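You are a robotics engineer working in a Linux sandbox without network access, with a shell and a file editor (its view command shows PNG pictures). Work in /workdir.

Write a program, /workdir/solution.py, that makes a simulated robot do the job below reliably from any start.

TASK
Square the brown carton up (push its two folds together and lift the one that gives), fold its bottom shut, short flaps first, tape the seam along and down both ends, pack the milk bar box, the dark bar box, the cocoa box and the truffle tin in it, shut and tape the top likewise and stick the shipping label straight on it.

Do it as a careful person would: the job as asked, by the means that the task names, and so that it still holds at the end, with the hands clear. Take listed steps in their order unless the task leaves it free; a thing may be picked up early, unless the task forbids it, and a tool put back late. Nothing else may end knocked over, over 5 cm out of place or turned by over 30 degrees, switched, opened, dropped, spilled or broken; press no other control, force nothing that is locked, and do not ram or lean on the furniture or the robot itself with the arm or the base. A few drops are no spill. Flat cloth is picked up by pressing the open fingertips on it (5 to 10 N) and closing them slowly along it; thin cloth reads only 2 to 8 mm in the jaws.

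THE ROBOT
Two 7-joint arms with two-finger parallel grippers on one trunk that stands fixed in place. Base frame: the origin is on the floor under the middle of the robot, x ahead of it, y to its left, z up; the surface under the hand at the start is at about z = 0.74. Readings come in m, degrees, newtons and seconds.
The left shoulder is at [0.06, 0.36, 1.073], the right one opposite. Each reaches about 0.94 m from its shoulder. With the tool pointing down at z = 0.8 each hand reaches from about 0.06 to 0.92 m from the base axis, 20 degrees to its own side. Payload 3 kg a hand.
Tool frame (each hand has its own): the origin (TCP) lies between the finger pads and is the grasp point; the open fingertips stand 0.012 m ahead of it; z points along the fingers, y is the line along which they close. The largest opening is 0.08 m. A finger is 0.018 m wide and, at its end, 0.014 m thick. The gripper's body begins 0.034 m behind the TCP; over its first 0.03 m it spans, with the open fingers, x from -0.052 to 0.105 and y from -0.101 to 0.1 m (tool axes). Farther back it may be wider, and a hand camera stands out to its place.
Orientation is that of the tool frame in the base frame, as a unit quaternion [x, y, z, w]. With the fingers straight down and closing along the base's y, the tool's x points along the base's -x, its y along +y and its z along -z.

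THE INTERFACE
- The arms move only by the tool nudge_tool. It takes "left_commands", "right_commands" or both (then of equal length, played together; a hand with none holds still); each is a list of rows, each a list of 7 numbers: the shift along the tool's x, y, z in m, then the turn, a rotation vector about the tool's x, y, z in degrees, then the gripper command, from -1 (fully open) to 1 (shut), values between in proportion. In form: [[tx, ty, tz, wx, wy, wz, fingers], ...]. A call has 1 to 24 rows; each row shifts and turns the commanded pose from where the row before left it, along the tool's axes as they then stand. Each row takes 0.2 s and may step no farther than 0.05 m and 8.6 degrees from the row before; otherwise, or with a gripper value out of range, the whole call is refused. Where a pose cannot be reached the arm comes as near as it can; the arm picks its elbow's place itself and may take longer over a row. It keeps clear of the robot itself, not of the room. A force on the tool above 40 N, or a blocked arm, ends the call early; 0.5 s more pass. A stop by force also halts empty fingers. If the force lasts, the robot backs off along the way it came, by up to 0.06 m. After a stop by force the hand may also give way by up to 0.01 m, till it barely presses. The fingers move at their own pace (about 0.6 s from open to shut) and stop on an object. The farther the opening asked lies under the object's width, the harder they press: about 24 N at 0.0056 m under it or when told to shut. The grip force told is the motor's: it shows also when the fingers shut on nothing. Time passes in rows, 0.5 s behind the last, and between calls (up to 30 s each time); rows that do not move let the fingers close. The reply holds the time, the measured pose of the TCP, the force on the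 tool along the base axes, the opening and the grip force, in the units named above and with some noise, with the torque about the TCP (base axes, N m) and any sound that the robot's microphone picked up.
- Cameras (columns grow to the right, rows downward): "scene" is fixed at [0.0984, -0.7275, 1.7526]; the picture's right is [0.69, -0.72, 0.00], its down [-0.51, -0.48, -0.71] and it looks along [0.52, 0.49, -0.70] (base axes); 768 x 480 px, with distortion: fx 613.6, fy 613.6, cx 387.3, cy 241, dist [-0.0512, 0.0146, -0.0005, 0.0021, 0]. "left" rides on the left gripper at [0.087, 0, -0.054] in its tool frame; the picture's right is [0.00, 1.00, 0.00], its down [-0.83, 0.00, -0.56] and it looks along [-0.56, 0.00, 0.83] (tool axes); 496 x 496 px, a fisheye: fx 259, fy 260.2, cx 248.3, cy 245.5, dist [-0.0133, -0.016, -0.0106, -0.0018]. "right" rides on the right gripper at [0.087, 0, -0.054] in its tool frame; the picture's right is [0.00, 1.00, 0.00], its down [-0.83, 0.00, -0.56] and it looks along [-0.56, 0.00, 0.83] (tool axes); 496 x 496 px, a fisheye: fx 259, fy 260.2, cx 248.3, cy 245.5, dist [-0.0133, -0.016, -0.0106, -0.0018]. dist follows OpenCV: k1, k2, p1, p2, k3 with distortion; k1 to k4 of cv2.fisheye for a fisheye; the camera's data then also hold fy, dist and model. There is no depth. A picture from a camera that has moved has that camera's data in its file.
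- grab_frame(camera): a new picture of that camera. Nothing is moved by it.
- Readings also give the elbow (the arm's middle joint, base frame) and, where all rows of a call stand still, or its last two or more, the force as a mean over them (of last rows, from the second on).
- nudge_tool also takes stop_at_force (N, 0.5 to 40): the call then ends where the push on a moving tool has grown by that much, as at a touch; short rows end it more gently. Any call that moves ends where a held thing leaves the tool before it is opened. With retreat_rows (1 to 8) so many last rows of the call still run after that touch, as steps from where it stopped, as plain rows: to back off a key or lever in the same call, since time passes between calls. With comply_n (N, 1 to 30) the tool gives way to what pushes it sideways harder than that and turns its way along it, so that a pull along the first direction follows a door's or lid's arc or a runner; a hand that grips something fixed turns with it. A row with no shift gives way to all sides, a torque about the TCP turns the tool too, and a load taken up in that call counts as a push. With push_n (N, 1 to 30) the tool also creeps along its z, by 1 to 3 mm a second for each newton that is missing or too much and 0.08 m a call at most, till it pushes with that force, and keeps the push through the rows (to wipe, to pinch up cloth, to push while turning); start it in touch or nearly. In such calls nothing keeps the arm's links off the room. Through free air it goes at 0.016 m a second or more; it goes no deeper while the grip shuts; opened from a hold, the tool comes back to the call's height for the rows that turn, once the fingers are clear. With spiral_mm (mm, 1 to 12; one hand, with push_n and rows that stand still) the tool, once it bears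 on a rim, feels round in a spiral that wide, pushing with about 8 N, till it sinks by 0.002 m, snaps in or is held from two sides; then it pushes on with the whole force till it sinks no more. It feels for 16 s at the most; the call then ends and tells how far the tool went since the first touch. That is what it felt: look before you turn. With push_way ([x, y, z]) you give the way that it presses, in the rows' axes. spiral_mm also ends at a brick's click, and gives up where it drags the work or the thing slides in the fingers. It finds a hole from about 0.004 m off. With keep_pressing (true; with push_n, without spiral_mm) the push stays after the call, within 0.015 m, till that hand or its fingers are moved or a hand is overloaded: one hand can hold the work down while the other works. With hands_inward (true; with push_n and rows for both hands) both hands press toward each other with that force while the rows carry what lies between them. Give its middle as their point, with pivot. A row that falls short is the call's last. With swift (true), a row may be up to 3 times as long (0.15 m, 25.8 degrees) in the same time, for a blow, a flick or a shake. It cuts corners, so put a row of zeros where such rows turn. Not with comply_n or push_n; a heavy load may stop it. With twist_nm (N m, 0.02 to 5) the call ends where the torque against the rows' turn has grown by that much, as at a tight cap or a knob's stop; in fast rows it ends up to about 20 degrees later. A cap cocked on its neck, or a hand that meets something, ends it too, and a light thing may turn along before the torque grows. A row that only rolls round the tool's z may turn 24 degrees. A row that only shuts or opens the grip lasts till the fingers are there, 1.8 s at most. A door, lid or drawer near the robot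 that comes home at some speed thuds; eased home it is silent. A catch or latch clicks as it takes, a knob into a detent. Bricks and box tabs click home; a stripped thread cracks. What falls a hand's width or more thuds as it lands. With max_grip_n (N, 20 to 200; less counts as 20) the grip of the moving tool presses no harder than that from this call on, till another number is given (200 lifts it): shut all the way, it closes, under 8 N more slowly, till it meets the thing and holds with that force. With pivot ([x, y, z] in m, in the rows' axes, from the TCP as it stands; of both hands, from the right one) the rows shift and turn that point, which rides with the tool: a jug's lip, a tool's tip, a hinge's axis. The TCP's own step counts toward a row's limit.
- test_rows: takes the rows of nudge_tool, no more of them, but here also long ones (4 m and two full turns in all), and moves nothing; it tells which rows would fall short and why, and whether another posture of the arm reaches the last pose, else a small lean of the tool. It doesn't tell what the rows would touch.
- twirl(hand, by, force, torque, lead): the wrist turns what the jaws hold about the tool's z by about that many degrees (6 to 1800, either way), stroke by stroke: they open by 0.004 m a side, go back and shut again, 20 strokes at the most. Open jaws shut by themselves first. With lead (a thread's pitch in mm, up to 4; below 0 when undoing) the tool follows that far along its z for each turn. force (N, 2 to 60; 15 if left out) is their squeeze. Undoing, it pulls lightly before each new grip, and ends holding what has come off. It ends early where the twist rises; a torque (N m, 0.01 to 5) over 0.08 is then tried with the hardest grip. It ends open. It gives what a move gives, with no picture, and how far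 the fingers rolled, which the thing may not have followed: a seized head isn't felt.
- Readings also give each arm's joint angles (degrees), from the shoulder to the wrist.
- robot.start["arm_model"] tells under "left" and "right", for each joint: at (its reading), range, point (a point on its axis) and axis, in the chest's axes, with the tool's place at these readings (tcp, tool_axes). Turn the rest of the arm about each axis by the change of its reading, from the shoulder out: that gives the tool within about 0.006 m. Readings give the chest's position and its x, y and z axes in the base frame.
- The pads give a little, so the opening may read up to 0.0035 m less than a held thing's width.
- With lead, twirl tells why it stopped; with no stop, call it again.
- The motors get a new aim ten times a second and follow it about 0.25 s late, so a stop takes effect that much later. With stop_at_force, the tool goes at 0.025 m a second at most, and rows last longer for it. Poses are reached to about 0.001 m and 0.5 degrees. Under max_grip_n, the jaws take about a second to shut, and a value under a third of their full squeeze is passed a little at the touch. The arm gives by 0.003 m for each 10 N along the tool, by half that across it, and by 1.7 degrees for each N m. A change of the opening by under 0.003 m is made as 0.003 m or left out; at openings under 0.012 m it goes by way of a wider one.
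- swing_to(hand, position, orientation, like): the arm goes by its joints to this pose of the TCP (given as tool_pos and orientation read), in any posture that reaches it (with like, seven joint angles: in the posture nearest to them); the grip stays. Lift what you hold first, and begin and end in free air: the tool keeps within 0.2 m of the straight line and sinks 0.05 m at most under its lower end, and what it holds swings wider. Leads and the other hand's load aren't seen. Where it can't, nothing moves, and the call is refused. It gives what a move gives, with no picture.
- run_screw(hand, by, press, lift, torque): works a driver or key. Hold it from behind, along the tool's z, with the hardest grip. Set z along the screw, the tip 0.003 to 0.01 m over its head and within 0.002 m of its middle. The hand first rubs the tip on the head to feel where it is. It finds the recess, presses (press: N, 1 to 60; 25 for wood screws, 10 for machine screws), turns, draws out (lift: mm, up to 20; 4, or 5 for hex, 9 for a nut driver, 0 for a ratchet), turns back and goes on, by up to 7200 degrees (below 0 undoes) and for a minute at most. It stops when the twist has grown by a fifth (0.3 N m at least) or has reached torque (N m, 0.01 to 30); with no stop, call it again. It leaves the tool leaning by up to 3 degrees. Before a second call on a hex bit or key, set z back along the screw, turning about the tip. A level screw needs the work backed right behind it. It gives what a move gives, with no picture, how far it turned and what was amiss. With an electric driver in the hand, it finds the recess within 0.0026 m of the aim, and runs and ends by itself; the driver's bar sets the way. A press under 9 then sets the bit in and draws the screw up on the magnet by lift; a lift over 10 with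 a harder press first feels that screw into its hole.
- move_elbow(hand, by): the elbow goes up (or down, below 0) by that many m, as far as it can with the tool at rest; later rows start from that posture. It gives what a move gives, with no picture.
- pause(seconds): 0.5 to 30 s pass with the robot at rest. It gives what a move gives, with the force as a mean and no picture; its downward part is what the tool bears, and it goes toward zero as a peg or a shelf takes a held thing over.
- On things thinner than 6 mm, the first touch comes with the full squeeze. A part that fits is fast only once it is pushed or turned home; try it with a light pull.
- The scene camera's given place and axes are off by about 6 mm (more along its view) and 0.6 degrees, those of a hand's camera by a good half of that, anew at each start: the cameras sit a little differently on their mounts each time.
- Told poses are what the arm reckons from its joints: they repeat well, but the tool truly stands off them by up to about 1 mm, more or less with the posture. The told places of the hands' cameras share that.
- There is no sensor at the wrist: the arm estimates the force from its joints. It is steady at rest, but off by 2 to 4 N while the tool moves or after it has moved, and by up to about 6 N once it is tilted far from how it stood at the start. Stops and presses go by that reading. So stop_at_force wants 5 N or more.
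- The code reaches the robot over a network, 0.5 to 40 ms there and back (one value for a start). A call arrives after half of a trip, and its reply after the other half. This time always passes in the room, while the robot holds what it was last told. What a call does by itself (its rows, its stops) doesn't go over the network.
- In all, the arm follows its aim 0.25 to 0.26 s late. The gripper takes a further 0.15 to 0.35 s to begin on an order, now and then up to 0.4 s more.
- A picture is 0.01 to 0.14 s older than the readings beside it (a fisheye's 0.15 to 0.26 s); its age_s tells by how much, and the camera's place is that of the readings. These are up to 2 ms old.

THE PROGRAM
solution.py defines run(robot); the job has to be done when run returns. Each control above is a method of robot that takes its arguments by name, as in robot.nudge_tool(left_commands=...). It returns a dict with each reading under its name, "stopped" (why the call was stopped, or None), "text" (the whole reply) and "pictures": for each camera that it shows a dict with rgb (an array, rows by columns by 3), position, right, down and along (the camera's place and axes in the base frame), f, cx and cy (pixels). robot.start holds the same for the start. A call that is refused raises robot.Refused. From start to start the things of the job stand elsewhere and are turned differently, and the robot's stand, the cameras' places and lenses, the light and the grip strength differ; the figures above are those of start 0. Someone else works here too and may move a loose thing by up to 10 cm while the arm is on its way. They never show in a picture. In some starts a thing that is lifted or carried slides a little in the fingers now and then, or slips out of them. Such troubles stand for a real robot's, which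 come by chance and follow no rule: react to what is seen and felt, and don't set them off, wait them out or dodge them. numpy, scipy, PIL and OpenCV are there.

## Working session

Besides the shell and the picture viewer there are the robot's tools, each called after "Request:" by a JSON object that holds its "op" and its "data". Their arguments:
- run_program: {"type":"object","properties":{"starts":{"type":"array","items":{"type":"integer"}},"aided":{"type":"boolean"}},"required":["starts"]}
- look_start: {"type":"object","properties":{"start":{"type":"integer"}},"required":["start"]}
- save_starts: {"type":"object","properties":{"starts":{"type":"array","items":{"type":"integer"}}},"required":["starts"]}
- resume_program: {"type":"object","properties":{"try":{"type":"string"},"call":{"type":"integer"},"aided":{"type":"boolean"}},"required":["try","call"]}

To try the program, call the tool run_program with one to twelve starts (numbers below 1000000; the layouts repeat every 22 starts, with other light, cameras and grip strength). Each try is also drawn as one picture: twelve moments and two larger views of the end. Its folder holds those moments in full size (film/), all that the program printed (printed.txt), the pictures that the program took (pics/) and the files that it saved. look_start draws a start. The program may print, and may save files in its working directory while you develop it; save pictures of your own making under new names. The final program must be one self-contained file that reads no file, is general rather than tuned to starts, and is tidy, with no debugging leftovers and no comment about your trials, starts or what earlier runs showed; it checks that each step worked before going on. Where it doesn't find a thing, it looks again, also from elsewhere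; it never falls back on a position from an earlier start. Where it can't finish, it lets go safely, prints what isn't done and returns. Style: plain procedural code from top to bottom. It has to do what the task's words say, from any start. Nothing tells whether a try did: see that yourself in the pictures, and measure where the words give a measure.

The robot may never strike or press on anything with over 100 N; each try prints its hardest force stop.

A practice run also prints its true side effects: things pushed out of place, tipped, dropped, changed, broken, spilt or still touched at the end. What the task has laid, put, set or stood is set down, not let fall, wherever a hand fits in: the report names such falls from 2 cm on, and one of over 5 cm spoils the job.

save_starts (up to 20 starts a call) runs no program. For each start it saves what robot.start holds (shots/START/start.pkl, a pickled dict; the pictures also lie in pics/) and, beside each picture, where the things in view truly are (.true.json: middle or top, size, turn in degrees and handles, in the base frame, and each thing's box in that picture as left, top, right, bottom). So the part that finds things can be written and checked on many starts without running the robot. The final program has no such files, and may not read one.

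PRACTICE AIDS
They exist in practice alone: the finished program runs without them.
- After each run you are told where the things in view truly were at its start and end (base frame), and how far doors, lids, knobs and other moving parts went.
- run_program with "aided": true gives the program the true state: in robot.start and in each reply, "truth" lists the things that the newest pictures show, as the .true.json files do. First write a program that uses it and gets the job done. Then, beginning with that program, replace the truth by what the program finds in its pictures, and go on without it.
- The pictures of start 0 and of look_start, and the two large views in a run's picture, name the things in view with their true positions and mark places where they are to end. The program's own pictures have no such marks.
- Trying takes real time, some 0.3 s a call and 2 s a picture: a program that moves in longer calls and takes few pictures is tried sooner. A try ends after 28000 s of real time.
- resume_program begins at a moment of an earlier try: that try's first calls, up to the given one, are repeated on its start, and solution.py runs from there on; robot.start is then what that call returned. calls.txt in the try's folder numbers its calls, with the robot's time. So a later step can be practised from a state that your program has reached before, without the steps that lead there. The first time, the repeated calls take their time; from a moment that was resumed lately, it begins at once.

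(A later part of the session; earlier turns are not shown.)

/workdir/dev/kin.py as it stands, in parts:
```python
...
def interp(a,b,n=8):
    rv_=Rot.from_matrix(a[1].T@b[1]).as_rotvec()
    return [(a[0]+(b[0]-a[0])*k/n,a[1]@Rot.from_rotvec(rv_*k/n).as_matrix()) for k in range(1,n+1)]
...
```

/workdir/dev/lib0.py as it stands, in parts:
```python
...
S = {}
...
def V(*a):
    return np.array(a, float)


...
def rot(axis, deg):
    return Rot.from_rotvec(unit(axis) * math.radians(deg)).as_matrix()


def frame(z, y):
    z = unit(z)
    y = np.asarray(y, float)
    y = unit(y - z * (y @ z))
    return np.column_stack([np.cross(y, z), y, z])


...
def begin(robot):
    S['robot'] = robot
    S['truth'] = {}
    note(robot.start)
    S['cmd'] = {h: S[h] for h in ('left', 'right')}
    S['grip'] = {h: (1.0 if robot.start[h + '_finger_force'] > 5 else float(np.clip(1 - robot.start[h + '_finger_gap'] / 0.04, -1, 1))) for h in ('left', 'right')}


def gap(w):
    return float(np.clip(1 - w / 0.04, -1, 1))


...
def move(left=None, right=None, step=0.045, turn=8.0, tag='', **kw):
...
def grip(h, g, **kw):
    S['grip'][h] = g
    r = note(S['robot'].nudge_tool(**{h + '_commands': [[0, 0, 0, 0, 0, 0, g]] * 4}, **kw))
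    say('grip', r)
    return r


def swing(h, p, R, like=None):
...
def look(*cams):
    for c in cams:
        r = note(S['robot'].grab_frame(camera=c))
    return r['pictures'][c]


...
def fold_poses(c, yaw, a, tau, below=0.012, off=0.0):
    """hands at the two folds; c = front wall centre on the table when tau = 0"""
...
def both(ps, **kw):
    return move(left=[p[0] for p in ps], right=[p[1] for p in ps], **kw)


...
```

Request:
{"op": "run_program", "data": {"starts": [11], "aided": true}}

```text
start 11: the program ran to its end; ended at 48 s after 30 calls; force stops 0; side effects: none; picture: runs/015_start11/film.png
truly, at the start (base frame, m): brown carton middle [0.724, -0.2, 0.742], turned -84.0 degrees; milk bar box middle [0.609, 0.029, 0.758], turned 110.0 degrees; brown carton inside top [0.679, -0.204, 0.818], turned -84.0 degrees; dark bar box middle [0.73, 0.03, 0.758], turned 166.0 degrees; cocoa box middle [0.711, 0.191, 0.758], turned 106.0 degrees; truffle tin middle [0.608, 0.157, 0.758], turned -12.0 degrees; shipping label middle [0.909, 0.049, 0.815], turned -90.0 degrees; brown carton back bottom flap middle [0.65, -0.358, 0.751], turned to 0.0 degrees (shut 90.0, open 0.0); brown carton back wall middle [0.739, -0.349, 0.751], turned to 178.0 degrees (shut 90.0, open 0.0); brown carton front bottom flap middle [0.635, -0.208, 0.742], turned to 0.0 degrees (shut 90.0, open 0.0); brown carton left bottom flap middle [0.636, -0.173, 0.748], turned to 0.0 degrees (shut 90.0, open 0.0); brown carton left wall middle [0.72, -0.165, 0.748], turned to 2.0 degrees (shut 90.0, open 0.0); brown carton back top flap middle [0.827, -0.34, 0.751], turned to 0.0 degrees (shut 90.0, open 0.0); brown carton front top flap middle [0.812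, -0.191, 0.742], turned to 0.0 degrees (shut 90.0, open 0.0); brown carton left top flap middle [0.805, -0.156, 0.748], turned to 0.0 degrees (shut 90.0, open 0.0); red tape gun middle [0.819, -0.595, 0.769], turned -14.0 degrees
truly, at the end (base frame, m): brown carton middle [0.653, -0.212, 0.742], turned -89.0 degrees; milk bar box middle [0.609, 0.029, 0.758], turned 110.0 degrees; brown carton inside top [0.608, -0.213, 0.818], turned -89.0 degrees; dark bar box middle [0.73, 0.03, 0.758], turned 166.0 degrees; cocoa box middle [0.711, 0.191, 0.758], turned 106.0 degrees; truffle tin middle [0.608, 0.157, 0.758], turned -12.0 degrees; shipping label middle [0.909, 0.049, 0.815], turned -90.0 degrees; brown carton left wall middle [0.652, -0.177, 0.748], turned to 2.0 degrees (shut 90.0, open 0.0); brown carton left bottom flap middle [0.567, -0.179, 0.748], turned to 0.4 degrees (shut 90.0, open 0.0); brown carton front bottom flap middle [0.564, -0.214, 0.742], turned to 0.0 degrees (shut 90.0, open 0.0); brown carton left top flap middle [0.737, -0.176, 0.748], turned to 0.0 degrees (shut 90.0, open 0.0); brown carton front top flap middle [0.742, -0.211, 0.742], turned to 0.0 degrees (shut 90.0, open 0.0); brown carton back top flap middle [0.745, -0.361, 0.751], turned to 0.1 degrees (shut 90.0, open 0.0); red tape gun middle [0.819, -0.595, 0.769], turned -14.0 degrees; brown carton back wall middle [0.656, -0.362, 0.751], turned to 178.0 degrees (shut 90.0, open 0.0); brown carton back bottom flap middle [0.567, -0.364, 0.751], turned to 0.1 degrees (shut 90.0, open 0.0)
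truly, parts that move: brown carton back bottom flap turns from 90 (shut) to 0 (open) degrees: 0 at the start, 0 to 0.1 on the way, 0.1 at the end; brown carton back wall turns from 90 (shut) to 0 (open) degrees: 178 at the start, 177.8 to 178 on the way, 178 at the end; brown carton front bottom flap turns from 90 (shut) to 0 (open) degrees: 0 at the start, 0 to 0.1 on the way, 0 at the end; brown carton left bottom flap turns from 90 (shut) to 0 (open) degrees: 0 at the start, 0 to 0.4 on the way, 0.4 at the end; brown carton left wall turns from 90 (shut) to 0 (open) degrees: 2 at the start, 2 to 2.2 on the way, 2 at the end; brown carton back top flap turns from 90 (shut) to 0 (open) degrees: 0 at the start, 0 to 0.1 on the way, 0.1 at the end; brown carton front top flap turns from 90 (shut) to 0 (open) degrees: 0 at the start, 0 to 0.1 on the way, 0 at the end; brown carton left top flap turns from 90 (shut) to 0 (open) degrees: 0 at the start, 0 to 0 on the way, 0 at the end
ies on the row's line, as far along as the tool got
press t=4 |l 0.526 0.151 0.987 F[0, 0, 0] g80.0 |r 0.732 -0.274 0.765 F[1, 0, 5] g79.7
drag t=6 |l 0.526 0.151 0.987 F[0, 0, 0] g80.0 |r 0.655 -0.291 0.765 F[3, 2, 4] g80.0
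 ANG KB=0 KT=0 KW=178 FB=0 FT=0 LB=0 LT=0 LW=2 [([0.661, -0.215, 0.742], -89.0, 0), ([0.819, -0.595, 0.769], -14.0, 0)]
in t=12 |l 0.659 -0.096 0.753 F[0, 1, 0] g80.0 |r 0.665 -0.484 0.754 F[0, -3, 0] g80.0
squeeze t=13 |l 0.660 -0.096 0.753 F[-1, 10, 3] g80.0 |r 0.664 -0.484 0.755 F[-1, -11, 0] g80.0
squeeze t=14 |l 0.662 -0.097 0.752 F[-2, 16, 3] g79.7 |r 0.664 -0.485 0.755 F[1, -18, 1] g80.0
lift t=16 |l 0.661 -0.097 0.752 F[0, 16, 2] g80.0 |r 0.664 -0.484 0.767 F[0, -16, -2] g80.0
 ANG KB=0 KT=0 KW=178 FB=0 FT=0 LB=0 LT=0 LW=2 [([0.662, -0.216, 0.744], -89.0, 1), ([0.819, -0.595, 0.769], -14.0, 0)]
lift t=19 |l 0.659 -0.104 0.753 F[0, -1, 0] g80.0 |r 0.664 -0.476 0.784 F[-1, 0, -1] g80.0
 ANG KB=0 KT=0 KW=178 FB=0 FT=0 LB=0 LT=0 LW=2 [([0.66, -0.225, 0.742], -89.0, 0), ([0.819, -0.595, 0.769], -14.0, 0)]
lift t=22 |l 0.659 -0.104 0.753 F[0, -1, 0] g80.0 |r 0.664 -0.476 0.806 F[-1, 0, -2] g80.0
 ANG KB=0 KT=0 KW=178 FB=0 FT=0 LB=0 LT=0 LW=2 [([0.66, -0.225, 0.742], -89.0, 0), ([0.819, -0.595, 0.769], -14.0, 0)]
96 t=27 |l 0.660 -0.160 0.910 F[-1, 0, 0] g80.0 |r 0.665 -0.439 0.852 F[0, -1, 1] g80.0
96 t=28 |l 0.660 -0.168 0.918 F[0, 0, 1] g80.0 |r 0.665 -0.439 0.853 F[0, -1, 2] g80.0
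 ANG KB=0 KT=0 KW=178 FB=0 FT=0 LB=0 LT=0 LW=2 [([0.66, -0.225, 0.742], -89.0, 0), ([0.819, -0.595, 0.769], -14.0, 0)]
yaw t=30 |l 0.656 -0.180 0.922 F[0, 1, 0] g80.0 |r 0.791 -0.414 0.856 F[-2, 0, 0] g80.0
 ANG KB=0 KT=0 KW=178 FB=0 FT=0 LB=0 LT=0 LW=2 [([0.66, -0.225, 0.742], -89.0, 0), ([0.819, -0.595, 0.769], -14.0, 0)]
70 t=33 |l 0.626 -0.127 0.832 F[0, 0, 1] g80.0 |r 0.789 -0.411 0.856 F[-2, -1, -1] g80.0
 ANG KB=0 KT=0 KW=178 FB=0 FT=0 LB=0 LT=0 LW=2 [([0.66, -0.225, 0.742], -89.0, 0), ([0.819, -0.595, 0.769], -14.0, 0)]
45 t=35 |l 0.620 -0.115 0.759 F[-2, 1, 10] g80.0 |r 0.793 -0.418 0.849 F[0, 1, 0] g80.0
 ANG KB=0 KT=0 KW=178 FB=0 FT=0 LB=0 LT=0 LW=2 [([0.66, -0.226, 0.742], -89.0, 0), ([0.819, -0.595, 0.769], -14.0, 0)]
up t=38 |l 0.611 -0.102 0.903 F[-1, 0, -1] g80.0 |r 0.806 -0.438 0.989 F[1, 0, -2] g80.0
 ANG KB=0 KT=0 KW=178 FB=0 FT=0 LB=0 LT=0 LW=2 [([0.653, -0.212, 0.742], -89.0, 0), ([0.819, -0.595, 0.769], -14.0, 0)]
 ANG KB=0 KT=0 KW=178 FB=0 FT=0 LB=0 LT=0 LW=2 [([0.653, -0.212, 0.742], -89.0, 0), ([0.819, -0.595, 0.769], -14.0, 0)]
```

```bash
cd /workdir; grep -h -E "^(push|carry|in |ANG| ANG)" runs/011_start8/printed.txt | head -9 | cut -c1-200; echo; grep -h -v ">>" runs/009_start8/printed.txt | head -22 | cut -c1-190
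```

```text
in t=5.3 | l [ 0.6062 -0.1463  0.753 ] F[-1.   0.8  0.9] gap 0.0800/0 | r [ 0.7939 -0.486   0.7535] F[-0.4 -0.7 -1.4] gap 0.0800/0
carry t=8.2 | l [ 0.6596 -0.1314  0.753 ] F[-1.1  1.3  2.6] gap 0.0800/0 | r [ 0.6594 -0.5195  0.7533] F[ 0.3 -2.1 -1.1] gap 0.0800/0
 ANG KBF=0 KTF=0 KW=178 FBF=0 FTF=0 LBF=0 LTF=0 LW=2 [([0.662, -0.25, 0.742], -90.0, 0), ([0.735, -0.699, 0.769], 15.0, 0)]
push t=9.5 | l [ 0.6608 -0.1276  0.7525] F[-2.4 10.5  3. ] gap 0.0799/0 | r [ 0.6587 -0.5153  0.7539] F[  0.7 -12.   -1.3] gap 0.0800/0
push t=11.2 | l [ 0.6635 -0.1213  0.7522] F[-3.2 20.7  3.6] gap 0.0800/0 | r [ 0.6587 -0.5087  0.7551] F[  0.1 -24.1  -0.4] gap 0.0800/0
push t=13.8 | l [ 0.6643 -0.1196  0.7522] F[-3.1 23.9  3.5] gap 0.0800/0 | r [ 0.6582 -0.5062  0.7672] F[ -1.2 -26.5  -0.2] gap 0.0800/0
push t=16.3 | l [ 0.6628 -0.1233  0.7527] F[-2.4 17.1  2.6] gap 0.0800/0 | r [ 0.6591 -0.5066  0.7874] F[ -1.7 -17.7   0.8] gap 0.0800/0
push t=18.8 | l [ 0.6609 -0.1282  0.7525] F[-2.   7.   1.6] gap 0.0800/0 | r [ 0.6597 -0.5061  0.8063] F[-0.4 -7.  -0.9] gap 0.0800/0
 ANG KBF=0 KTF=0 KW=157 FBF=0 FTF=0 LBF=0 LTF=0 LW=23 [([0.661, -0.248, 0.742], -90.0, 0), ([0.735, -0.699, 0.769], 15.0, 0)]

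===== 0 0 0.001 0.001
None t=7.6 | l [ 0.6048 -0.143   0.7529] F[ 0.4  0.6 -0.3] gap 0.0800/0 | r [ 0.7929 -0.4828  0.753 ] F[ 0.8 -0.5 -0.5] gap 0.0800/0
push t=9.7 | l [ 0.6032 -0.1398  0.7529] F[-6.7 10.6  4. ] gap 0.0800/0 | r [ 0.7893 -0.4802  0.7546] F[  7.6 -12.2  -1.5] gap 0.0800/0
 ANG KBF=0 KTF=0 KW=178 FBF=0 FTF=0 LBF=0 LTF=0 LW=2 [([0.661, -0.244, 0.742], -62.0, 0), ([0.735, -0.699, 0.769], 15.0, 0)]
push t=11.8 | l [ 0.6032 -0.135   0.7522] F[-13.4  20.7   6.6] gap 0.0800/0 | r [ 0.7858 -0.477   0.7567] F[ 14.  -23.8  -0.6] gap 0.0800/0
 ANG KBF=0 KTF=0 KW=177 FBF=0 FTF=0 LBF=0 LTF=0 LW=3 [([0.657, -0.241, 0.742], -62.0, 0), ([0.735, -0.699, 0.769], 15.0, 0)]
push t=14.0 | l [ 0.6032 -0.1346  0.7522] F[-13.9  22.    7. ] gap 0.0800/0 | r [ 0.7845 -0.4767  0.7616] F[ 12.7 -23.4  -0.8] gap 0.0800/0
 ANG KBF=0 KTF=0 KW=175 FBF=0 FTF=0 LBF=0 LTF=0 LW=5 [([0.657, -0.241, 0.742], -62.0, 0), ([0.735, -0.699, 0.769], 15.0, 0)]
push t=16.1 | l [ 0.6033 -0.1344  0.752 ] F[-14.5  23.1   7.5] gap 0.0800/0 | r [ 0.784  -0.4753  0.7725] F[ 13.3 -23.7   0.2] gap 0.0800/0
 ANG KBF=0 KTF=0 KW=171 FBF=0 FTF=0 LBF=0 LTF=0 LW=9 RBF=-0 [([0.656, -0.241, 0.742], -62.0, 0)]
```

```bash
cd /workdir/dev; cat >> lib0.py <<'E'


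def brief(tag=''):
    look('scene')
    T = S['truth']; f = S['fresh']
    a = [T[n]['now'] if 'back' not in n else 180 - T[n]['now'] for n in f if n.endswith('wall')]
    c = T['brown carton'] if 'brown carton' in f else None
    r = S['last']
    print(tag, 'a', a[:1], c and (c['centre'], c['yaw'], c['tilt']), 'F', np.round(r['left_force']).astype(int).tolist(), np.round(r['right_force']).astype(int).tolist(), 'z %.4f %.4f' % (r['left_tool_pos'][2], r['right_tool_pos'][2]))
E
cat > e12.py <<'E'

def run(robot):
    begin(robot)
    (pl, RL), (pr, RR) = S['left'], S['right']
    e2 = RL[:, 0]
    for d in (0.008, 0.011, 0.014, 0.017):
        both([[(pl - e2 * d, RL), (pr + e2 * d, RR)]], step=0.002, tag=None)
        brief('d=%.3f' % d)
        for h in (0.003, 0.006):
            both([[(pl - e2 * d, RL), (pr + e2 * d + Z * h, RR)]], step=0.001, tag=None)
            brief('  h=%.3f' % h)
        both([[(pl + e2 * 0.001, RL), (pr - e2 * 0.001 + Z * h, RR)], [(pl, RL), (pr, RR)]], step=0.004, tag=None)
E
cat lib0.py e12.py > ../solution.py; sed -n 5,10p ../runs/015_start11/calls.txt
```

```text
5 6.9 s nudge_tool
6 6.9 s grab_frame
7 10.4 s nudge_tool
8 12.3 s nudge_tool
9 13.4 s nudge_tool
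10 14.3 s nudge_tool
```

Request:
{"op": "resume_program", "data": {"try": "015_start11", "call": 8, "aided": true}}

```text
start 11: the program ran to its end; ended at 37 s after 28 calls; force stops 0; side effects: none; picture: runs/016_start11/film.png
truly, at the start (base frame, m): brown carton middle [0.724, -0.2, 0.742], turned -84.0 degrees; milk bar box middle [0.609, 0.029, 0.758], turned 110.0 degrees; brown carton inside top [0.679, -0.204, 0.818], turned -84.0 degrees; dark bar box middle [0.73, 0.03, 0.758], turned 166.0 degrees; cocoa box middle [0.711, 0.191, 0.758], turned 106.0 degrees; truffle tin middle [0.608, 0.157, 0.758], turned -12.0 degrees; shipping label middle [0.909, 0.049, 0.815], turned -90.0 degrees; brown carton back bottom flap middle [0.65, -0.358, 0.751], turned to 0.0 degrees (shut 90.0, open 0.0); brown carton back wall middle [0.739, -0.349, 0.751], turned to 178.0 degrees (shut 90.0, open 0.0); brown carton front bottom flap middle [0.635, -0.208, 0.742], turned to 0.0 degrees (shut 90.0, open 0.0); brown carton left bottom flap middle [0.636, -0.173, 0.748], turned to 0.0 degrees (shut 90.0, open 0.0); brown carton left wall middle [0.72, -0.165, 0.748], turned to 2.0 degrees (shut 90.0, open 0.0); brown carton back top flap middle [0.827, -0.34, 0.751], turned to 0.0 degrees (shut 90.0, open 0.0); brown carton front top flap middle [0.812, -0.191, 0.742], turned to 0.0 degrees (shut 90.0, open 0.0); brown carton left top flap middle [0.805, -0.156, 0.748], turned to 0.0 degrees (shut 90.0, open 0.0); red tape gun middle [0.819, -0.595, 0.769], turned -14.0 degrees
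truly, at the end (base frame, m): brown carton middle [0.661, -0.215, 0.742], turned -89.0 degrees; milk bar box middle [0.609, 0.029, 0.758], turned 110.0 degrees; brown carton inside top [0.616, -0.216, 0.818], turned -89.0 degrees; dark bar box middle [0.73, 0.03, 0.758], turned 166.0 degrees; cocoa box middle [0.711, 0.191, 0.758], turned 106.0 degrees; truffle tin middle [0.608, 0.157, 0.758], turned -12.0 degrees; shipping label middle [0.909, 0.049, 0.815], turned -90.0 degrees; brown carton left wall middle [0.66, -0.18, 0.748], turned to 2.0 degrees (shut 90.0, open 0.0); brown carton right wall middle [0.664, -0.4, 0.744], turned to 2.0 degrees (shut 90.0, open 0.0); brown carton right bottom flap middle [0.579, -0.402, 0.744], turned to 0.0 degrees (shut 90.0, open 0.0); brown carton left top flap middle [0.745, -0.179, 0.748], turned to 0.0 degrees (shut 90.0, open 0.0); brown carton back wall middle [0.664, -0.365, 0.751], turned to 178.0 degrees (shut 90.0, open 0.0); brown carton left bottom flap middle [0.575, -0.181, 0.748], turned to 0.0 degrees (shut 90.0, open 0.0); brown carton right top flap middle [0.749, -0.399, 0.744], turned to -0.0 degrees (shut 90.0, open 0.0); brown carton back bottom flap middle [0.575, -0.366, 0.751], turned to 0.0 degrees (shut 90.0, open 0.0); brown carton front top flap middle [0.75, -0.214, 0.742], turned to 0.1 degrees (shut 90.0, open 0.0)
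truly, parts that move: brown carton back bottom flap turns from 90 (shut) to 0 (open) degrees: 0 at the start, 0 to 0 on the way, 0 at the end; brown carton back wall turns from 90 (shut) to 0 (open) degrees: 178 at the start, 175.3 to 178 on the way, 178 at the end; brown carton front bottom flap turns from 90 (shut) to 0 (open) degrees: 0 at the start, 0 to 0.1 on the way, 0.1 at the end; brown carton left bottom flap turns from 90 (shut) to 0 (open) degrees: 0 at the start, 0 to 0 on the way, 0 at the end; brown carton left wall turns from 90 (shut) to 0 (open) degrees: 2 at the start, 2 to 4.7 on the way, 2 at the end; brown carton back top flap turns from 90 (shut) to 0 (open) degrees: 0 at the start, 0 to 0 on the way, 0 at the end; brown carton front top flap turns from 90 (shut) to 0 (open) degrees: 0 at the start, 0 to 0.1 on the way, 0.1 at the end; brown carton left top flap turns from 90 (shut) to 0 (open) degrees: 0 at the start, 0 to 0 on the way, 0 at the end
d=0.008 a [2.0] ([0.663, -0.216, 0.742], -90.0, 0) F [-1, 15, 3] [1, -19, 1] z 0.7522 0.7554
  h=0.003 a [2.0] ([0.663, -0.216, 0.743], -90.0, 0) F [-1, 16, 3] [2, -17, 0] z 0.7521 0.7573
  h=0.006 a [2.0] ([0.662, -0.215, 0.743], -89.0, 1) F [-1, 16, 3] [2, -16, -2] z 0.7518 0.7600
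d=0.011 a [2.0] ([0.663, -0.216, 0.742], -90.0, 0) F [-2, 20, 5] [3, -22, 0] z 0.7533 0.7552
  h=0.003 a [2.0] ([0.663, -0.216, 0.743], -90.0, 1) F [-2, 20, 5] [3, -21, -1] z 0.7533 0.7577
  h=0.006 a [2.0] ([0.663, -0.216, 0.744], -90.0, 1) F [-2, 20, 5] [1, -22, -2] z 0.7533 0.7604
d=0.014 a [2.5] ([0.663, -0.216, 0.742], -90.0, 0) F [-4, 28, 7] [1, -28, -1] z 0.7531 0.7554
  h=0.003 a [3.3] ([0.663, -0.216, 0.742], -90.0, 0) F [-3, 27, 7] [1, -28, -1] z 0.7531 0.7575
  h=0.006 a [4.5] ([0.663, -0.216, 0.742], -90.0, 0) F [-3, 27, 7] [2, -28, 0] z 0.7531 0.7606
d=0.017 a [2.5] ([0.664, -0.216, 0.742], -90.0, 0) F [-4, 32, 8] [2, -34, 0] z 0.7531 0.7549
  h=0.003 a [3.4] ([0.664, -0.216, 0.742], -90.0, 0) F [-3, 32, 8] [2, -33, 0] z 0.7531 0.7574
  h=0.006 a [4.7] ([0.664, -0.216, 0.742], -90.0, 0) F [-3, 32, 7] [2, -32, 0] z 0.7530 0.7607
```

```bash
cd /workdir/dev
cat > e13.py <<'E'

def run(robot):
    begin(robot)
    c, yaw = V(0.661, -0.215, 0.74), 1
    def pop(a):
        d = np.interp(a, [8, 26], [0.0165, 0.002])
        (pl, RL), (pr, RR) = fold_poses(c, yaw, a, 0, off=-d + 0.0036 * 0, below=0.007)
        return [(pl - Z * 0.0007, RL), (pr, RR)]
    both([pop(2)], step=0.002, tag='sq')
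    both([pop(a) for a in np.linspace(2, 26, 24)], tag='26'); brief()
    both([fold_poses(c, yaw, a, max(0, a - 47), off=-0.001) for a in np.linspace(26, 60, 12)], tag='60'); brief()
    both([fold_poses(c, yaw, a, max(0, a - 47), off=-0.001) for a in np.linspace(60, 96, 12)], tag='96'); brief()
    c2, yaw2 = V(0.68, -0.22, 0.74), 30
    both([fold_poses(c + (c2 - c) * k + Z * 0.003, yaw + (yaw2 - yaw) * k, 96, 49, off=-0.001) for k in np.linspace(0, 1, 10)], tag='yaw'); brief()
    both([fold_poses(c2, yaw2, a, max(0, a - 49), off=-0.001) for a in np.linspace(96, 70, 10)], tag='70'); brief()
    both([fold_poses(c2, yaw2, a, max(0, a - 49)) for a in np.linspace(70, 45, 10)], tag='45'); brief()
    P = fold_poses(c2, yaw2, 40, 0, off=0.015)
    both([P], tag=None)
    both([[(p + Z * 0.15, R) for p, R in P]], tag=None); brief()
    robot.pause(seconds=10); brief()
E
cat lib0.py e13.py > ../solution.py
```

```text
(no output)
```

Request:
{"op": "resume_program", "data": {"try": "015_start11", "call": 8, "aided": true}}

```text
start 11: the program ran to its end; ended at 46 s after 18 calls; force stops 0; side effects: none; picture: runs/017_start11/film.png
truly, at the start (base frame, m): brown carton middle [0.724, -0.2, 0.742], turned -84.0 degrees; milk bar box middle [0.609, 0.029, 0.758], turned 110.0 degrees; brown carton inside top [0.679, -0.204, 0.818], turned -84.0 degrees; dark bar box middle [0.73, 0.03, 0.758], turned 166.0 degrees; cocoa box middle [0.711, 0.191, 0.758], turned 106.0 degrees; truffle tin middle [0.608, 0.157, 0.758], turned -12.0 degrees; shipping label middle [0.909, 0.049, 0.815], turned -90.0 degrees; brown carton back bottom flap middle [0.65, -0.358, 0.751], turned to 0.0 degrees (shut 90.0, open 0.0); brown carton back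 wall middle [0.739, -0.349, 0.751], turned to 178.0 degrees (shut 90.0, open 0.0); brown carton front bottom flap middle [0.635, -0.208, 0.742], turned to 0.0 degrees (shut 90.0, open 0.0); brown carton left bottom flap middle [0.636, -0.173, 0.748], turned to 0.0 degrees (shut 90.0, open 0.0); brown carton left wall middle [0.72, -0.165, 0.748], turned to 2.0 degrees (shut 90.0, open 0.0); brown carton back top flap middle [0.827, -0.34, 0.751], turned to 0.0 degrees (shut 90.0, open 0.0); brown carton front top flap middle [0.812, -0.191, 0.742], turned to 0.0 degrees (shut 90.0, open 0.0); brown carton left top flap middle [0.805, -0.156, 0.748], turned to 0.0 degrees (shut 90.0, open 0.0); red tape gun middle [0.819, -0.595, 0.769], turned -14.0 degrees
truly, at the end (base frame, m): brown carton middle [0.678, -0.221, 0.742], turned -60.0 degrees; milk bar box middle [0.609, 0.029, 0.758], turned 110.0 degrees; brown carton inside top [0.639, -0.243, 0.818], turned -60.0 degrees; dark bar box middle [0.73, 0.03, 0.758], turned 166.0 degrees; cocoa box middle [0.711, 0.191, 0.758], turned 106.0 degrees; truffle tin middle [0.608, 0.157, 0.758], turned -12.0 degrees; shipping label middle [0.909, 0.049, 0.815], turned -90.0 degrees; brown carton left wall middle [0.65, -0.173, 0.794], turned to 41.1 degrees (shut 90.0, open 0.0); brown carton left top flap middle [0.724, -0.131, 0.794], turned to 0.0 degrees (shut 90.0, open 0.0); brown carton left bottom flap middle [0.577, -0.216, 0.794], turned to 0.0 degrees (shut 90.0, open 0.0); brown carton back wall middle [0.734, -0.319, 0.844], turned to 138.9 degrees (shut 90.0, open 0.0); brown carton right wall middle [0.761, -0.366, 0.792], turned to 41.1 degrees (shut 90.0, open 0.0); brown carton back top flap middle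 [0.811, -0.274, 0.844], turned to 0.0 degrees (shut 90.0, open 0.0); brown carton back bottom flap middle [0.657, -0.363, 0.844], turned to 0.0 degrees (shut 90.0, open 0.0); brown carton front top flap middle [0.755, -0.177, 0.742], turned to 1.1 degrees (shut 90.0, open 0.0); brown carton right top flap middle [0.834, -0.323, 0.792], turned to 1.3 degrees (shut 90.0, open 0.0)
truly, parts that move: brown carton back bottom flap turns from 90 (shut) to 0 (open) degrees: 0 at the start, 0 to 0 on the way, 0 at the end; brown carton back wall turns from 90 (shut) to 0 (open) degrees: 178 at the start, 84.4 to 178 on the way, 138.9 at the end; brown carton front bottom flap turns from 90 (shut) to 0 (open) degrees: 0 at the start, 0 to 0.1 on the way, 0.1 at the end; brown carton left bottom flap turns from 90 (shut) to 0 (open) degrees: 0 at the start, 0 to 0 on the way, 0 at the end; brown carton left wall turns from 90 (shut) to 0 (open) degrees: 2 at the start, 2 to 95.6 on the way, 41.1 at the end; brown carton back top flap turns from 90 (shut) to 0 (open) degrees: 0 at the start, 0 to 0 on the way, 0 at the end; brown carton front top flap turns from 90 (shut) to 0 (open) degrees: 0 at the start, 0 to 1.6 on the way, 1.1 at the end; brown carton left top flap turns from 90 (shut) to 0 (open) degrees: 0 at the start, 0 to 0 on the way, 0 at the end
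sq t=15 |l 0.665 -0.097 0.752 F[0, 32, 6] g80.0 |r 0.664 -0.485 0.755 F[0, -34, 1] g80.0
26 t=20 |l 0.660 -0.095 0.752 F[0, 4, 0] g80.0 |r 0.665 -0.471 0.814 F[0, -4, -1] g80.0
 a [23.3] ([0.662, -0.215, 0.745], -89.0, 2) F [0, 4, 0] [0, -4, -1] z 0.7517 0.8140
60 t=23 |l 0.660 -0.098 0.801 F[0, 2, -1] g80.0 |r 0.665 -0.439 0.853 F[-2, -4, -1] g80.0
 a [59.1] ([0.662, -0.216, 0.767], -89.0, 13) F [0, 2, -1] [-2, -4, -1] z 0.8009 0.8534
96 t=26 |l 0.661 -0.168 0.918 F[-1, 4, 2] g80.0 |r 0.665 -0.440 0.854 F[-1, -6, 3] g80.0
 a [95.6] ([0.663, -0.25, 0.824], -89.0, 49) F [-1, 4, 2] [-1, -6, 3] z 0.9176 0.8542
yaw t=29 |l 0.656 -0.180 0.922 F[-4, 3, 3] g80.0 |r 0.791 -0.417 0.858 F[0, -8, 6] g80.0
 a [94.2] ([0.693, -0.253, 0.826], -63.0, 49) F [-4, 3, 3] [0, -8, 6] z 0.9219 0.8579
70 t=31 |l 0.627 -0.128 0.831 F[-3, 1, 0] g80.0 |r 0.790 -0.410 0.857 F[2, -3, 2] g80.0
 a [70.2] ([0.682, -0.227, 0.781], -61.0, 20) F [-3, 1, 0] [2, -3, 2] z 0.8310 0.8569
45 t=34 |l 0.619 -0.114 0.752 F[0, 0, 1] g80.0 |r 0.794 -0.417 0.850 F[2, -1, 1] g80.0
 a [44.9] ([0.678, -0.221, 0.742], -60.0, 0) F [0, 0, 1] [2, -1, 1] z 0.7525 0.8496
 a [41.1] ([0.678, -0.221, 0.742], -60.0, 0) F [0, 0, 1] [-1, -1, -2] z 0.9033 0.9904
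 a [41.1] ([0.678, -0.221, 0.742], -60.0, 0) F [0, 0, 1] [-1, -1, -2] z 0.9033 0.9904
```

```bash
cd /workdir/dev; cat > e14.py <<'E'

def run(robot):
    begin(robot)
    c, yaw = V(0.661, -0.215, 0.74), 1
    S['cmd']['left'], S['cmd']['right'] = fold_poses(c, yaw, 96, 49, off=-0.001)
    for a in (90, 94, 97, 100, 103):
        both([fold_poses(c, yaw, a, 49, off=-0.001)], step=0.003, tag=None); brief(a)
    robot.pause(seconds=20); brief()
    both([fold_poses(c, yaw, a, max(0, a - 49)) for a in np.linspace(100, 38, 20)], tag=None); brief()
E
cat lib0.py e14.py > ../solution.py; cat ../runs/017_start11/calls.txt | sed -n 8,17p
```

```text
8 12.3 s nudge_tool
9 14.6 s nudge_tool
10 19.9 s nudge_tool
11 19.9 s grab_frame
12 22.8 s nudge_tool
13 22.8 s grab_frame
14 25.9 s nudge_tool
15 25.9 s grab_frame
16 28.7 s nudge_tool
17 28.7 s grab_frame
```

Request:
{"op": "resume_program", "data": {"try": "017_start11", "call": 14, "aided": true}}

```text
start 11: the program ran to its end; ended at 57 s after 14 calls; force stops 0; side effects: none; picture: runs/018_start11/film.png
truly, at the start (base frame, m): brown carton middle [0.724, -0.2, 0.742], turned -84.0 degrees; milk bar box middle [0.609, 0.029, 0.758], turned 110.0 degrees; brown carton inside top [0.679, -0.204, 0.818], turned -84.0 degrees; dark bar box middle [0.73, 0.03, 0.758], turned 166.0 degrees; cocoa box middle [0.711, 0.191, 0.758], turned 106.0 degrees; truffle tin middle [0.608, 0.157, 0.758], turned -12.0 degrees; shipping label middle [0.909, 0.049, 0.815], turned -90.0 degrees; brown carton back bottom flap middle [0.65, -0.358, 0.751], turned to 0.0 degrees (shut 90.0, open 0.0); brown carton back wall middle [0.739, -0.349, 0.751], turned to 178.0 degrees (shut 90.0, open 0.0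); brown carton front bottom flap middle [0.635, -0.208, 0.742], turned to 0.0 degrees (shut 90.0, open 0.0); brown carton left bottom flap middle [0.636, -0.173, 0.748], turned to 0.0 degrees (shut 90.0, open 0.0); brown carton left wall middle [0.72, -0.165, 0.748], turned to 2.0 degrees (shut 90.0, open 0.0); brown carton back top flap middle [0.827, -0.34, 0.751], turned to 0.0 degrees (shut 90.0, open 0.0); brown carton front top flap middle [0.812, -0.191, 0.742], turned to 0.0 degrees (shut 90.0, open 0.0); brown carton left top flap middle [0.805, -0.156, 0.748], turned to 0.0 degrees (shut 90.0, open 0.0); red tape gun middle [0.819, -0.595, 0.769], turned -14.0 degrees
truly, at the end (base frame, m): brown carton middle [0.663, -0.215, 0.742], turned -89.0 degrees; milk bar box middle [0.609, 0.029, 0.758], turned 110.0 degrees; brown carton inside top [0.618, -0.216, 0.818], turned -89.0 degrees; dark bar box middle [0.73, 0.03, 0.758], turned 166.0 degrees; cocoa box middle [0.711, 0.191, 0.758], turned 106.0 degrees; shipping label middle [0.909, 0.049, 0.815], turned -90.0 degrees; brown carton left wall middle [0.662, -0.152, 0.802], turned to 49.8 degrees (shut 90.0, open 0.0); brown carton right wall middle [0.666, -0.375, 0.8], turned to 49.8 degrees (shut 90.0, open 0.0); brown carton left bottom flap middle [0.577, -0.153, 0.802], turned to 0.0 degrees (shut 90.0, open 0.0); brown carton left top flap middle [0.747, -0.15, 0.802], turned to 0.0 degrees (shut 90.0, open 0.0); brown carton right bottom flap middle [0.581, -0.376, 0.8], turned to 0.0 degrees (shut 90.0, open 0.0); brown carton right top flap middle [0.751, -0.373, 0.8], turned to -0.0 degrees (shut 90.0, open 0.0); brown carton back wall middle [0.665, -0.311, 0.86], turned to 130.2 degrees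 (shut 90.0, open 0.0); brown carton front bottom flap middle [0.574, -0.216, 0.742], turned to 0.1 degrees (shut 90.0, open 0.0); brown carton front top flap middle [0.752, -0.213, 0.742], turned to 0.1 degrees (shut 90.0, open 0.0); brown carton back bottom flap middle [0.576, -0.313, 0.86], turned to 0.0 degrees (shut 90.0, open 0.0)
truly, parts that move: brown carton back bottom flap turns from 90 (shut) to 0 (open) degrees: 0 at the start, 0 to 0 on the way, 0 at the end; brown carton back wall turns from 90 (shut) to 0 (open) degrees: 178 at the start, 77.5 to 178 on the way, 130.2 at the end; brown carton front bottom flap turns from 90 (shut) to 0 (open) degrees: 0 at the start, 0 to 0.1 on the way, 0.1 at the end; brown carton left bottom flap turns from 90 (shut) to 0 (open) degrees: 0 at the start, 0 to 0 on the way, 0 at the end; brown carton left wall turns from 90 (shut) to 0 (open) degrees: 2 at the start, 2 to 102.5 on the way, 49.8 at the end; brown carton back top flap turns from 90 (shut) to 0 (open) degrees: 0 at the start, 0 to 0 on the way, 0 at the end; brown carton front top flap turns from 90 (shut) to 0 (open) degrees: 0 at the start, 0 to 0.1 on the way, 0.1 at the end; brown carton left top flap turns from 90 (shut) to 0 (open) degrees: 0 at the start, 0 to 0 on the way, 0 at the end
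90 a [89.5] ([0.663, -0.25, 0.824], -89.0, 49) F [0, 4, 2] [1, -5, 4] z 0.9180 0.8425
94 a [93.3] ([0.663, -0.25, 0.824], -89.0, 49) F [0, 4, 2] [-1, -6, 3] z 0.9179 0.8501
97 a [96.7] ([0.663, -0.25, 0.824], -89.0, 49) F [0, 4, 1] [0, -8, 3] z 0.9180 0.8559
100 a [99.7] ([0.663, -0.25, 0.824], -89.0, 49) F [-1, 5, 3] [0, -8, 3] z 0.9182 0.8609
103 a [102.5] ([0.664, -0.25, 0.825], -90.0, 50) F [-1, 7, 4] [-1, -11, 2] z 0.9203 0.8648
 a [102.5] ([0.665, -0.25, 0.825], -90.0, 50) F [-1, 7, 4] [-1, -11, 2] z 0.9203 0.8648
 a [49.8] ([0.663, -0.215, 0.742], -89.0, 0) F [0, 0, 1] [0, -1, 1] z 0.7529 0.8356
```

```bash
cd /workdir/dev
cat >> lib0.py <<'E'


def lying(c, yaw, a):
    G = rot(Z, yaw); a = math.radians(a)
    K = np.column_stack([-G[:, 1], Z, -G[:, 0]])
    return c + K @ V(0.075 * math.cos(a), 0.0036 + 0.075 * math.sin(a), 0), K


def standing(xy, yaw):
    G = rot(Z, yaw)
    return V(xy[0], xy[1], 0.74 + 0.127), np.column_stack([-G[:, 1], G[:, 0], Z])


def on(F, p, R):
    return F[0] + F[1] @ p, F[1] @ R


def flap_pinch(side, a, u, lean=0, cam=None, depth=0.012, bend=0):
    """carton frame; side +1 back flap, -1 front flap; u along the flap from its middle; bend>0 outward"""
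    a = math.radians(a)
    hinge = V(side * 0.075 * math.cos(a) + u, side * 0.075 * math.sin(a), 0.051)
    B = rot(X, -side * bend)
    cam = cam or (1 if u > 0 else -1)
    R = rot(Y, cam * lean) @ frame(-Z, -cam * Y)
    return hinge + B @ V(0, side * 0.0018, 0.076 - depth), B @ R


def flaps(tag=''):
    T = S['truth']; f = S['fresh']
    sh = lambda n: ''.join('K' if w == 'back' else w[0].upper() for w in n.split()[2:4])
    c = T['brown carton'] if 'brown carton' in f else None
    r = S['last']
    print(tag, ' '.join('%s=%.0f' % (sh(n), t['now']) for n, t in sorted(T.items()) if 'now' in t and n in f), c and (c['centre'], c['yaw'], c['tilt']), 'F', np.round(r['left_force']).astype(int).tolist(), np.round(r['right_force']).astype(int).tolist(), 'g %.1f %.1f' % (r['left_finger_gap'] * 1e3, r['right_finger_gap'] * 1e3))


def see(tag='', cam='scene'):
    look(cam); flaps(tag)
E
cat > e15.py <<'E'

def run(robot):
    begin(robot)
    a = 41
    F0 = lying(V(0.678, -0.221, 0.74), 30, a)
    u = -0.075 * math.cos(math.radians(a))
    g = flap_pinch(1, a, u, cam=-1)
    p, R = on(F0, *flap_pinch(1, a, u, cam=-1, bend=12))
    p = on(F0, *g)[0]
    move(left=[(V(0.6, 0.1, 1.0), S['left'][1])], tag=None)
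    swing('right', p - R[:, 2] * 0.07 + Z * 0.06, R, like=[-37, 27, 18, 151, 129, 82, -93])
    move(right=[(p - R[:, 2] * 0.05, R, gap(0.05)), (p, R)], step=0.02, tag='in')
    grip('right', 1); see()
    C = V(0.67, -0.21)
    F1 = standing(C, 45)
    way = []
    for k in np.linspace(0, 1, 16)[1:]:
        K = rot(Z, 15 * k) @ rot(-F0[1][:, 0], 90 * k) @ F0[1]
        o = F0[0] + (F1[0] - F0[0]) * k
        th = math.radians(90 * k)
        o[2] = 0.74 + 0.127 * math.sin(th) + (0.075 * math.sin(math.radians(a)) + 0.004) * math.cos(th) + 0.012
        way.append(on((o, K), *g))
    move(right=way, tag='up'); see()
    move(right=[on(F1, *g)], step=0.003, tag='down'); see()
    grip('right', gap(0.03))
    p, R = S['cmd']['right']
    move(right=[(p + Z * 0.06, R)], tag=None); see('', 'right'); see()
    for n in S['fresh']:
        if n.startswith('brown'): print(n, {k: v for k, v in S['truth'][n].items() if k in ('pivot', 'centre')})
E
cat lib0.py e15.py > ../solution.py; tail -5 ../runs/017_start11/calls.txt
```

```text
22 34.5 s nudge_tool
23 35.9 s nudge_tool
24 35.9 s grab_frame
25 46.5 s pause
26 46.5 s grab_frame
```

Request:
{"op": "resume_program", "data": {"try": "017_start11", "call": 24, "aided": true}}

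```text
start 11: the program ran to its end; ended at 53 s after 13 calls; force stops 0; side effects: none; picture: runs/019_start11/film.png
truly, at the start (base frame, m): brown carton middle [0.724, -0.2, 0.742], turned -84.0 degrees; milk bar box middle [0.609, 0.029, 0.758], turned 110.0 degrees; brown carton inside top [0.679, -0.204, 0.818], turned -84.0 degrees; dark bar box middle [0.73, 0.03, 0.758], turned 166.0 degrees; cocoa box middle [0.711, 0.191, 0.758], turned 106.0 degrees; truffle tin middle [0.608, 0.157, 0.758], turned -12.0 degrees; shipping label middle [0.909, 0.049, 0.815], turned -90.0 degrees; brown carton back bottom flap middle [0.65, -0.358, 0.751], turned to 0.0 degrees (shut 90.0, open 0.0); brown carton back wall middle [0.739, -0.349, 0.751], turned to 178.0 degrees (shut 90.0, open 0.0); brown carton front bottom flap middle [0.635, -0.208, 0.742], turned to 0.0 degrees (shut 90.0, open 0.0); brown carton left bottom flap middle [0.636, -0.173, 0.748], turned to 0.0 degrees (shut 90.0, open 0.0); brown carton left wall middle [0.72, -0.165, 0.748], turned to 2.0 degrees (shut 90.0, open 0.0); brown carton back top flap middle [0.827, -0.34, 0.751], turned to 0.0 degrees (shut 90.0, open 0.0); brown carton front top flap middle [0.812, -0.191, 0.742], turned to 0.0 degrees (shut 90.0, open 0.0); brown carton left top flap middle [0.805, -0.156, 0.748], turned to 0.0 degrees (shut 90.0, open 0.0); red tape gun middle [0.819, -0.595, 0.769], turned -14.0 degrees
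truly, at the end (base frame, m): brown carton middle [0.594, -0.233, 0.866], turned -45.0 degrees; milk bar box middle [0.609, 0.029, 0.758], turned 110.0 degrees; brown carton inside top [0.648, -0.178, 0.911], turned -45.0 degrees; dark bar box middle [0.73, 0.03, 0.758], turned 166.0 degrees; cocoa box middle [0.711, 0.191, 0.758], turned 106.0 degrees; truffle tin middle [0.608, 0.157, 0.758], turned -12.0 degrees; shipping label middle [0.909, 0.049, 0.815], turned -90.0 degrees; brown carton back bottom flap middle [0.746, -0.216, 0.955], turned to 0.3 degrees (shut 90.0, open 0.0); brown carton left bottom flap middle [0.592, -0.145, 0.951], turned to 0.0 degrees (shut 90.0, open 0.0); brown carton front bottom flap middle [0.594, -0.233, 0.955], turned to 0.1 degrees (shut 90.0, open 0.0); brown carton right bottom flap middle [0.748, -0.304, 0.951], turned to 0.0 degrees (shut 90.0, open 0.0); brown carton back wall middle [0.746, -0.216, 0.866], turned to 129.7 degrees (shut 90.0, open 0.0); brown carton left wall middle [0.592, -0.145, 0.866], turned to 50.3 degrees (shut 90.0, open 0.0); brown carton right wall middle [0.749, -0.304, 0.866], turned to 50.3 degrees (shut 90.0, open 0.0); brown carton back top flap middle [0.746, -0.216, 0.778], turned to -0.0 degrees (shut 90.0, open 0.0); brown carton left top flap middle [0.592, -0.145, 0.782], turned to -0.3 degrees (shut 90.0, open 0.0)
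truly, parts that move: brown carton back bottom flap turns from 90 (shut) to 0 (open) degrees: 0 at the start, -7.6 to 0.3 on the way, 0.3 at the end; brown carton back wall turns from 90 (shut) to 0 (open) degrees: 178 at the start, 84.4 to 178 on the way, 129.7 at the end; brown carton front bottom flap turns from 90 (shut) to 0 (open) degrees: 0 at the start, 0 to 0.1 on the way, 0.1 at the end; brown carton left bottom flap turns from 90 (shut) to 0 (open) degrees: 0 at the start, 0 to 0 on the way, 0 at the end; brown carton left wall turns from 90 (shut) to 0 (open) degrees: 2 at the start, 2 to 95.6 on the way, 50.3 at the end; brown carton back top flap turns from 90 (shut) to 0 (open) degrees: 0 at the start, 0 to 0 on the way, -0 at the end; brown carton front top flap turns from 90 (shut) to 0 (open) degrees: 0 at the start, 0 to 2.3 on the way, 1.4 at the end; brown carton left top flap turns from 90 (shut) to 0 (open) degrees: 0 at the start, -0.3 to 0 on the way, -0.3 at the end
swing t=42 |l 0.600 0.099 1.000 F[-1, -1, -1] g80.0 |r 0.547 -0.362 0.919 F[0, 4, 0] g80.0
    q [-34.8, 6.8, 21.2, 153.6, 131.1, 62.3, -76.3]
in t=44 |l 0.600 0.099 1.001 F[-1, -1, 0] g80.0 |r 0.606 -0.328 0.844 F[-2, 0, -1] g49.9
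grip t=45 |l 0.600 0.099 1.000 F[-1, 0, -1] g80.0 |r 0.606 -0.328 0.844 F[-2, 0, 0] g3.2
 KB=-8 KT=0 KW=149 FB=0 LB=0 LW=31 RB=0 RT=1 RW=31 ([0.666, -0.212, 0.746], -61.0, 4) F [-1, 0, -1] [-2, 0, 0] g 80.0 3.2
up t=49 |l 0.600 0.099 1.001 F[-1, 0, 0] g80.0 |r 0.707 -0.175 0.994 F[0, -1, -1] g3.2
 KB=-2 KT=0 KW=129 FB=0 FT=1 LB=0 LT=-0 LW=51 RB=0 RT=1 RW=51 ([0.597, -0.23, 0.872], -45.0, 87) F [-1, 0, 0] [0, -1, -1] g 80.0 3.2
down t=50 |l 0.600 0.099 1.000 F[0, 0, 0] g80.0 |r 0.706 -0.174 0.983 F[2, 1, 1] g3.2
 KB=0 KT=-0 KW=130 FB=0 FT=1 LB=0 LT=-0 LW=50 RB=0 RT=1 RW=50 ([0.594, -0.231, 0.867], -45.0, 90) F [0, 0, 0] [2, 1, 1] g 80.0 3.2
grip t=52 |l 0.600 0.099 1.000 F[0, 0, 0] g80.0 |r 0.706 -0.174 0.982 F[0, 1, 0] g30.4
 KB=0 KT=-0 KW=130 FB=0 LB=0 LT=-0 LW=50 RB=0 RW=50 ([0.594, -0.233, 0.866], -45.0, 90) F [-1, -2, -1] [0, -1, -1] g 80.0 30.4
 KB=0 KT=-0 KW=130 FB=0 LB=0 LT=-0 LW=50 RB=0 RW=50 ([0.594, -0.233, 0.866], -45.0, 90) F [-1, -2, -1] [0, -1, -1] g 80.0 30.4
brown carton {'centre': [0.594, -0.233, 0.866]}
brown carton inside {}
brown carton back bottom flap {'centre': [0.746, -0.216, 0.955], 'pivot': [0.746, -0.216, 0.917]}
brown carton left bottom flap {'centre': [0.592, -0.145, 0.951], 'pivot': [0.592, -0.145, 0.913]}
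brown carton front bottom flap {'centre': [0.594, -0.233, 0.955], 'pivot': [0.594, -0.233, 0.917]}
brown carton right bottom flap {'centre': [0.748, -0.304, 0.951], 'pivot': [0.748, -0.304, 0.913]}
brown carton back wall {'centre': [0.746, -0.216, 0.866], 'pivot': [0.823, -0.294, 0.866]}
brown carton left wall {'centre': [0.592, -0.145, 0.866], 'pivot': [0.667, -0.139, 0.866]}
brown carton right wall {'centre': [0.749, -0.304, 0.866], 'pivot': [0.674, -0.309, 0.866]}
brown carton back top flap {'centre': [0.746, -0.216, 0.778], 'pivot': [0.746, -0.216, 0.816]}
brown carton left top flap {'centre': [0.592, -0.145, 0.782], 'pivot': [0.592, -0.145, 0.82]}
```

```bash
cd /workdir/dev; sed -i 's/0.74 + 0.127), np.column_stack/0.74 + 0.126), np.column_stack/; s/0.076 - depth/0.075 - depth/' lib0.py; cat > e16.py <<'E'

def run(robot):
    begin(robot)
    F = standing(V(0.670, -0.2245), 45)
    two = lambda a, F=F, **k: [on(F, *flap_pinch(1, a, -0.075, lean=22, **k)), on(F, *flap_pinch(-1, a, 0.075, lean=22, **k))]
    (pl, RL), (pr, RR) = two(50.3)
    move(right=[(pr + Z * 0.07, S['right'][1])], tag=None)
    swing('right', pr - RR[:, 2] * 0.06, RR, like=[0, 20, 0, 100, 0, 50, -120])
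    move(left=[(pl - RL[:, 2] * 0.06, RL, gap(0.03))], tag='over')
    both([[(pl, RL), (pr, RR)]], step=0.02, tag='in')
    S['grip'] = {'left': 1, 'right': 1}
    both([two(50.3)] * 5, tag='grip'); see()
    G = (F[0] + Z * 0.004, F[1])
    a0 = 50.3
    for a1 in (100, 130, 145, 155, 165):
        both([two(a, G) for a in np.linspace(a0, a1, max(4, int((a1 - a0) / 3)))], tag=None); see(a1)
        a0 = a1
    robot.pause(seconds=10)
    both([two(a, G) for a in np.linspace(a0, 88, 22)] + [two(88)], tag=None); see(88)
    S['grip'] = {'left': gap(0.06), 'right': gap(0.06)}
    both([two(88)] * 5, tag=None); see('open')
E
cat lib0.py e16.py > ../solution.py; tail -4 ../runs/019_start11/calls.txt
```

```text
34 52.4 s nudge_tool
35 53.3 s nudge_tool
36 53.3 s grab_frame
37 53.3 s grab_frame
```

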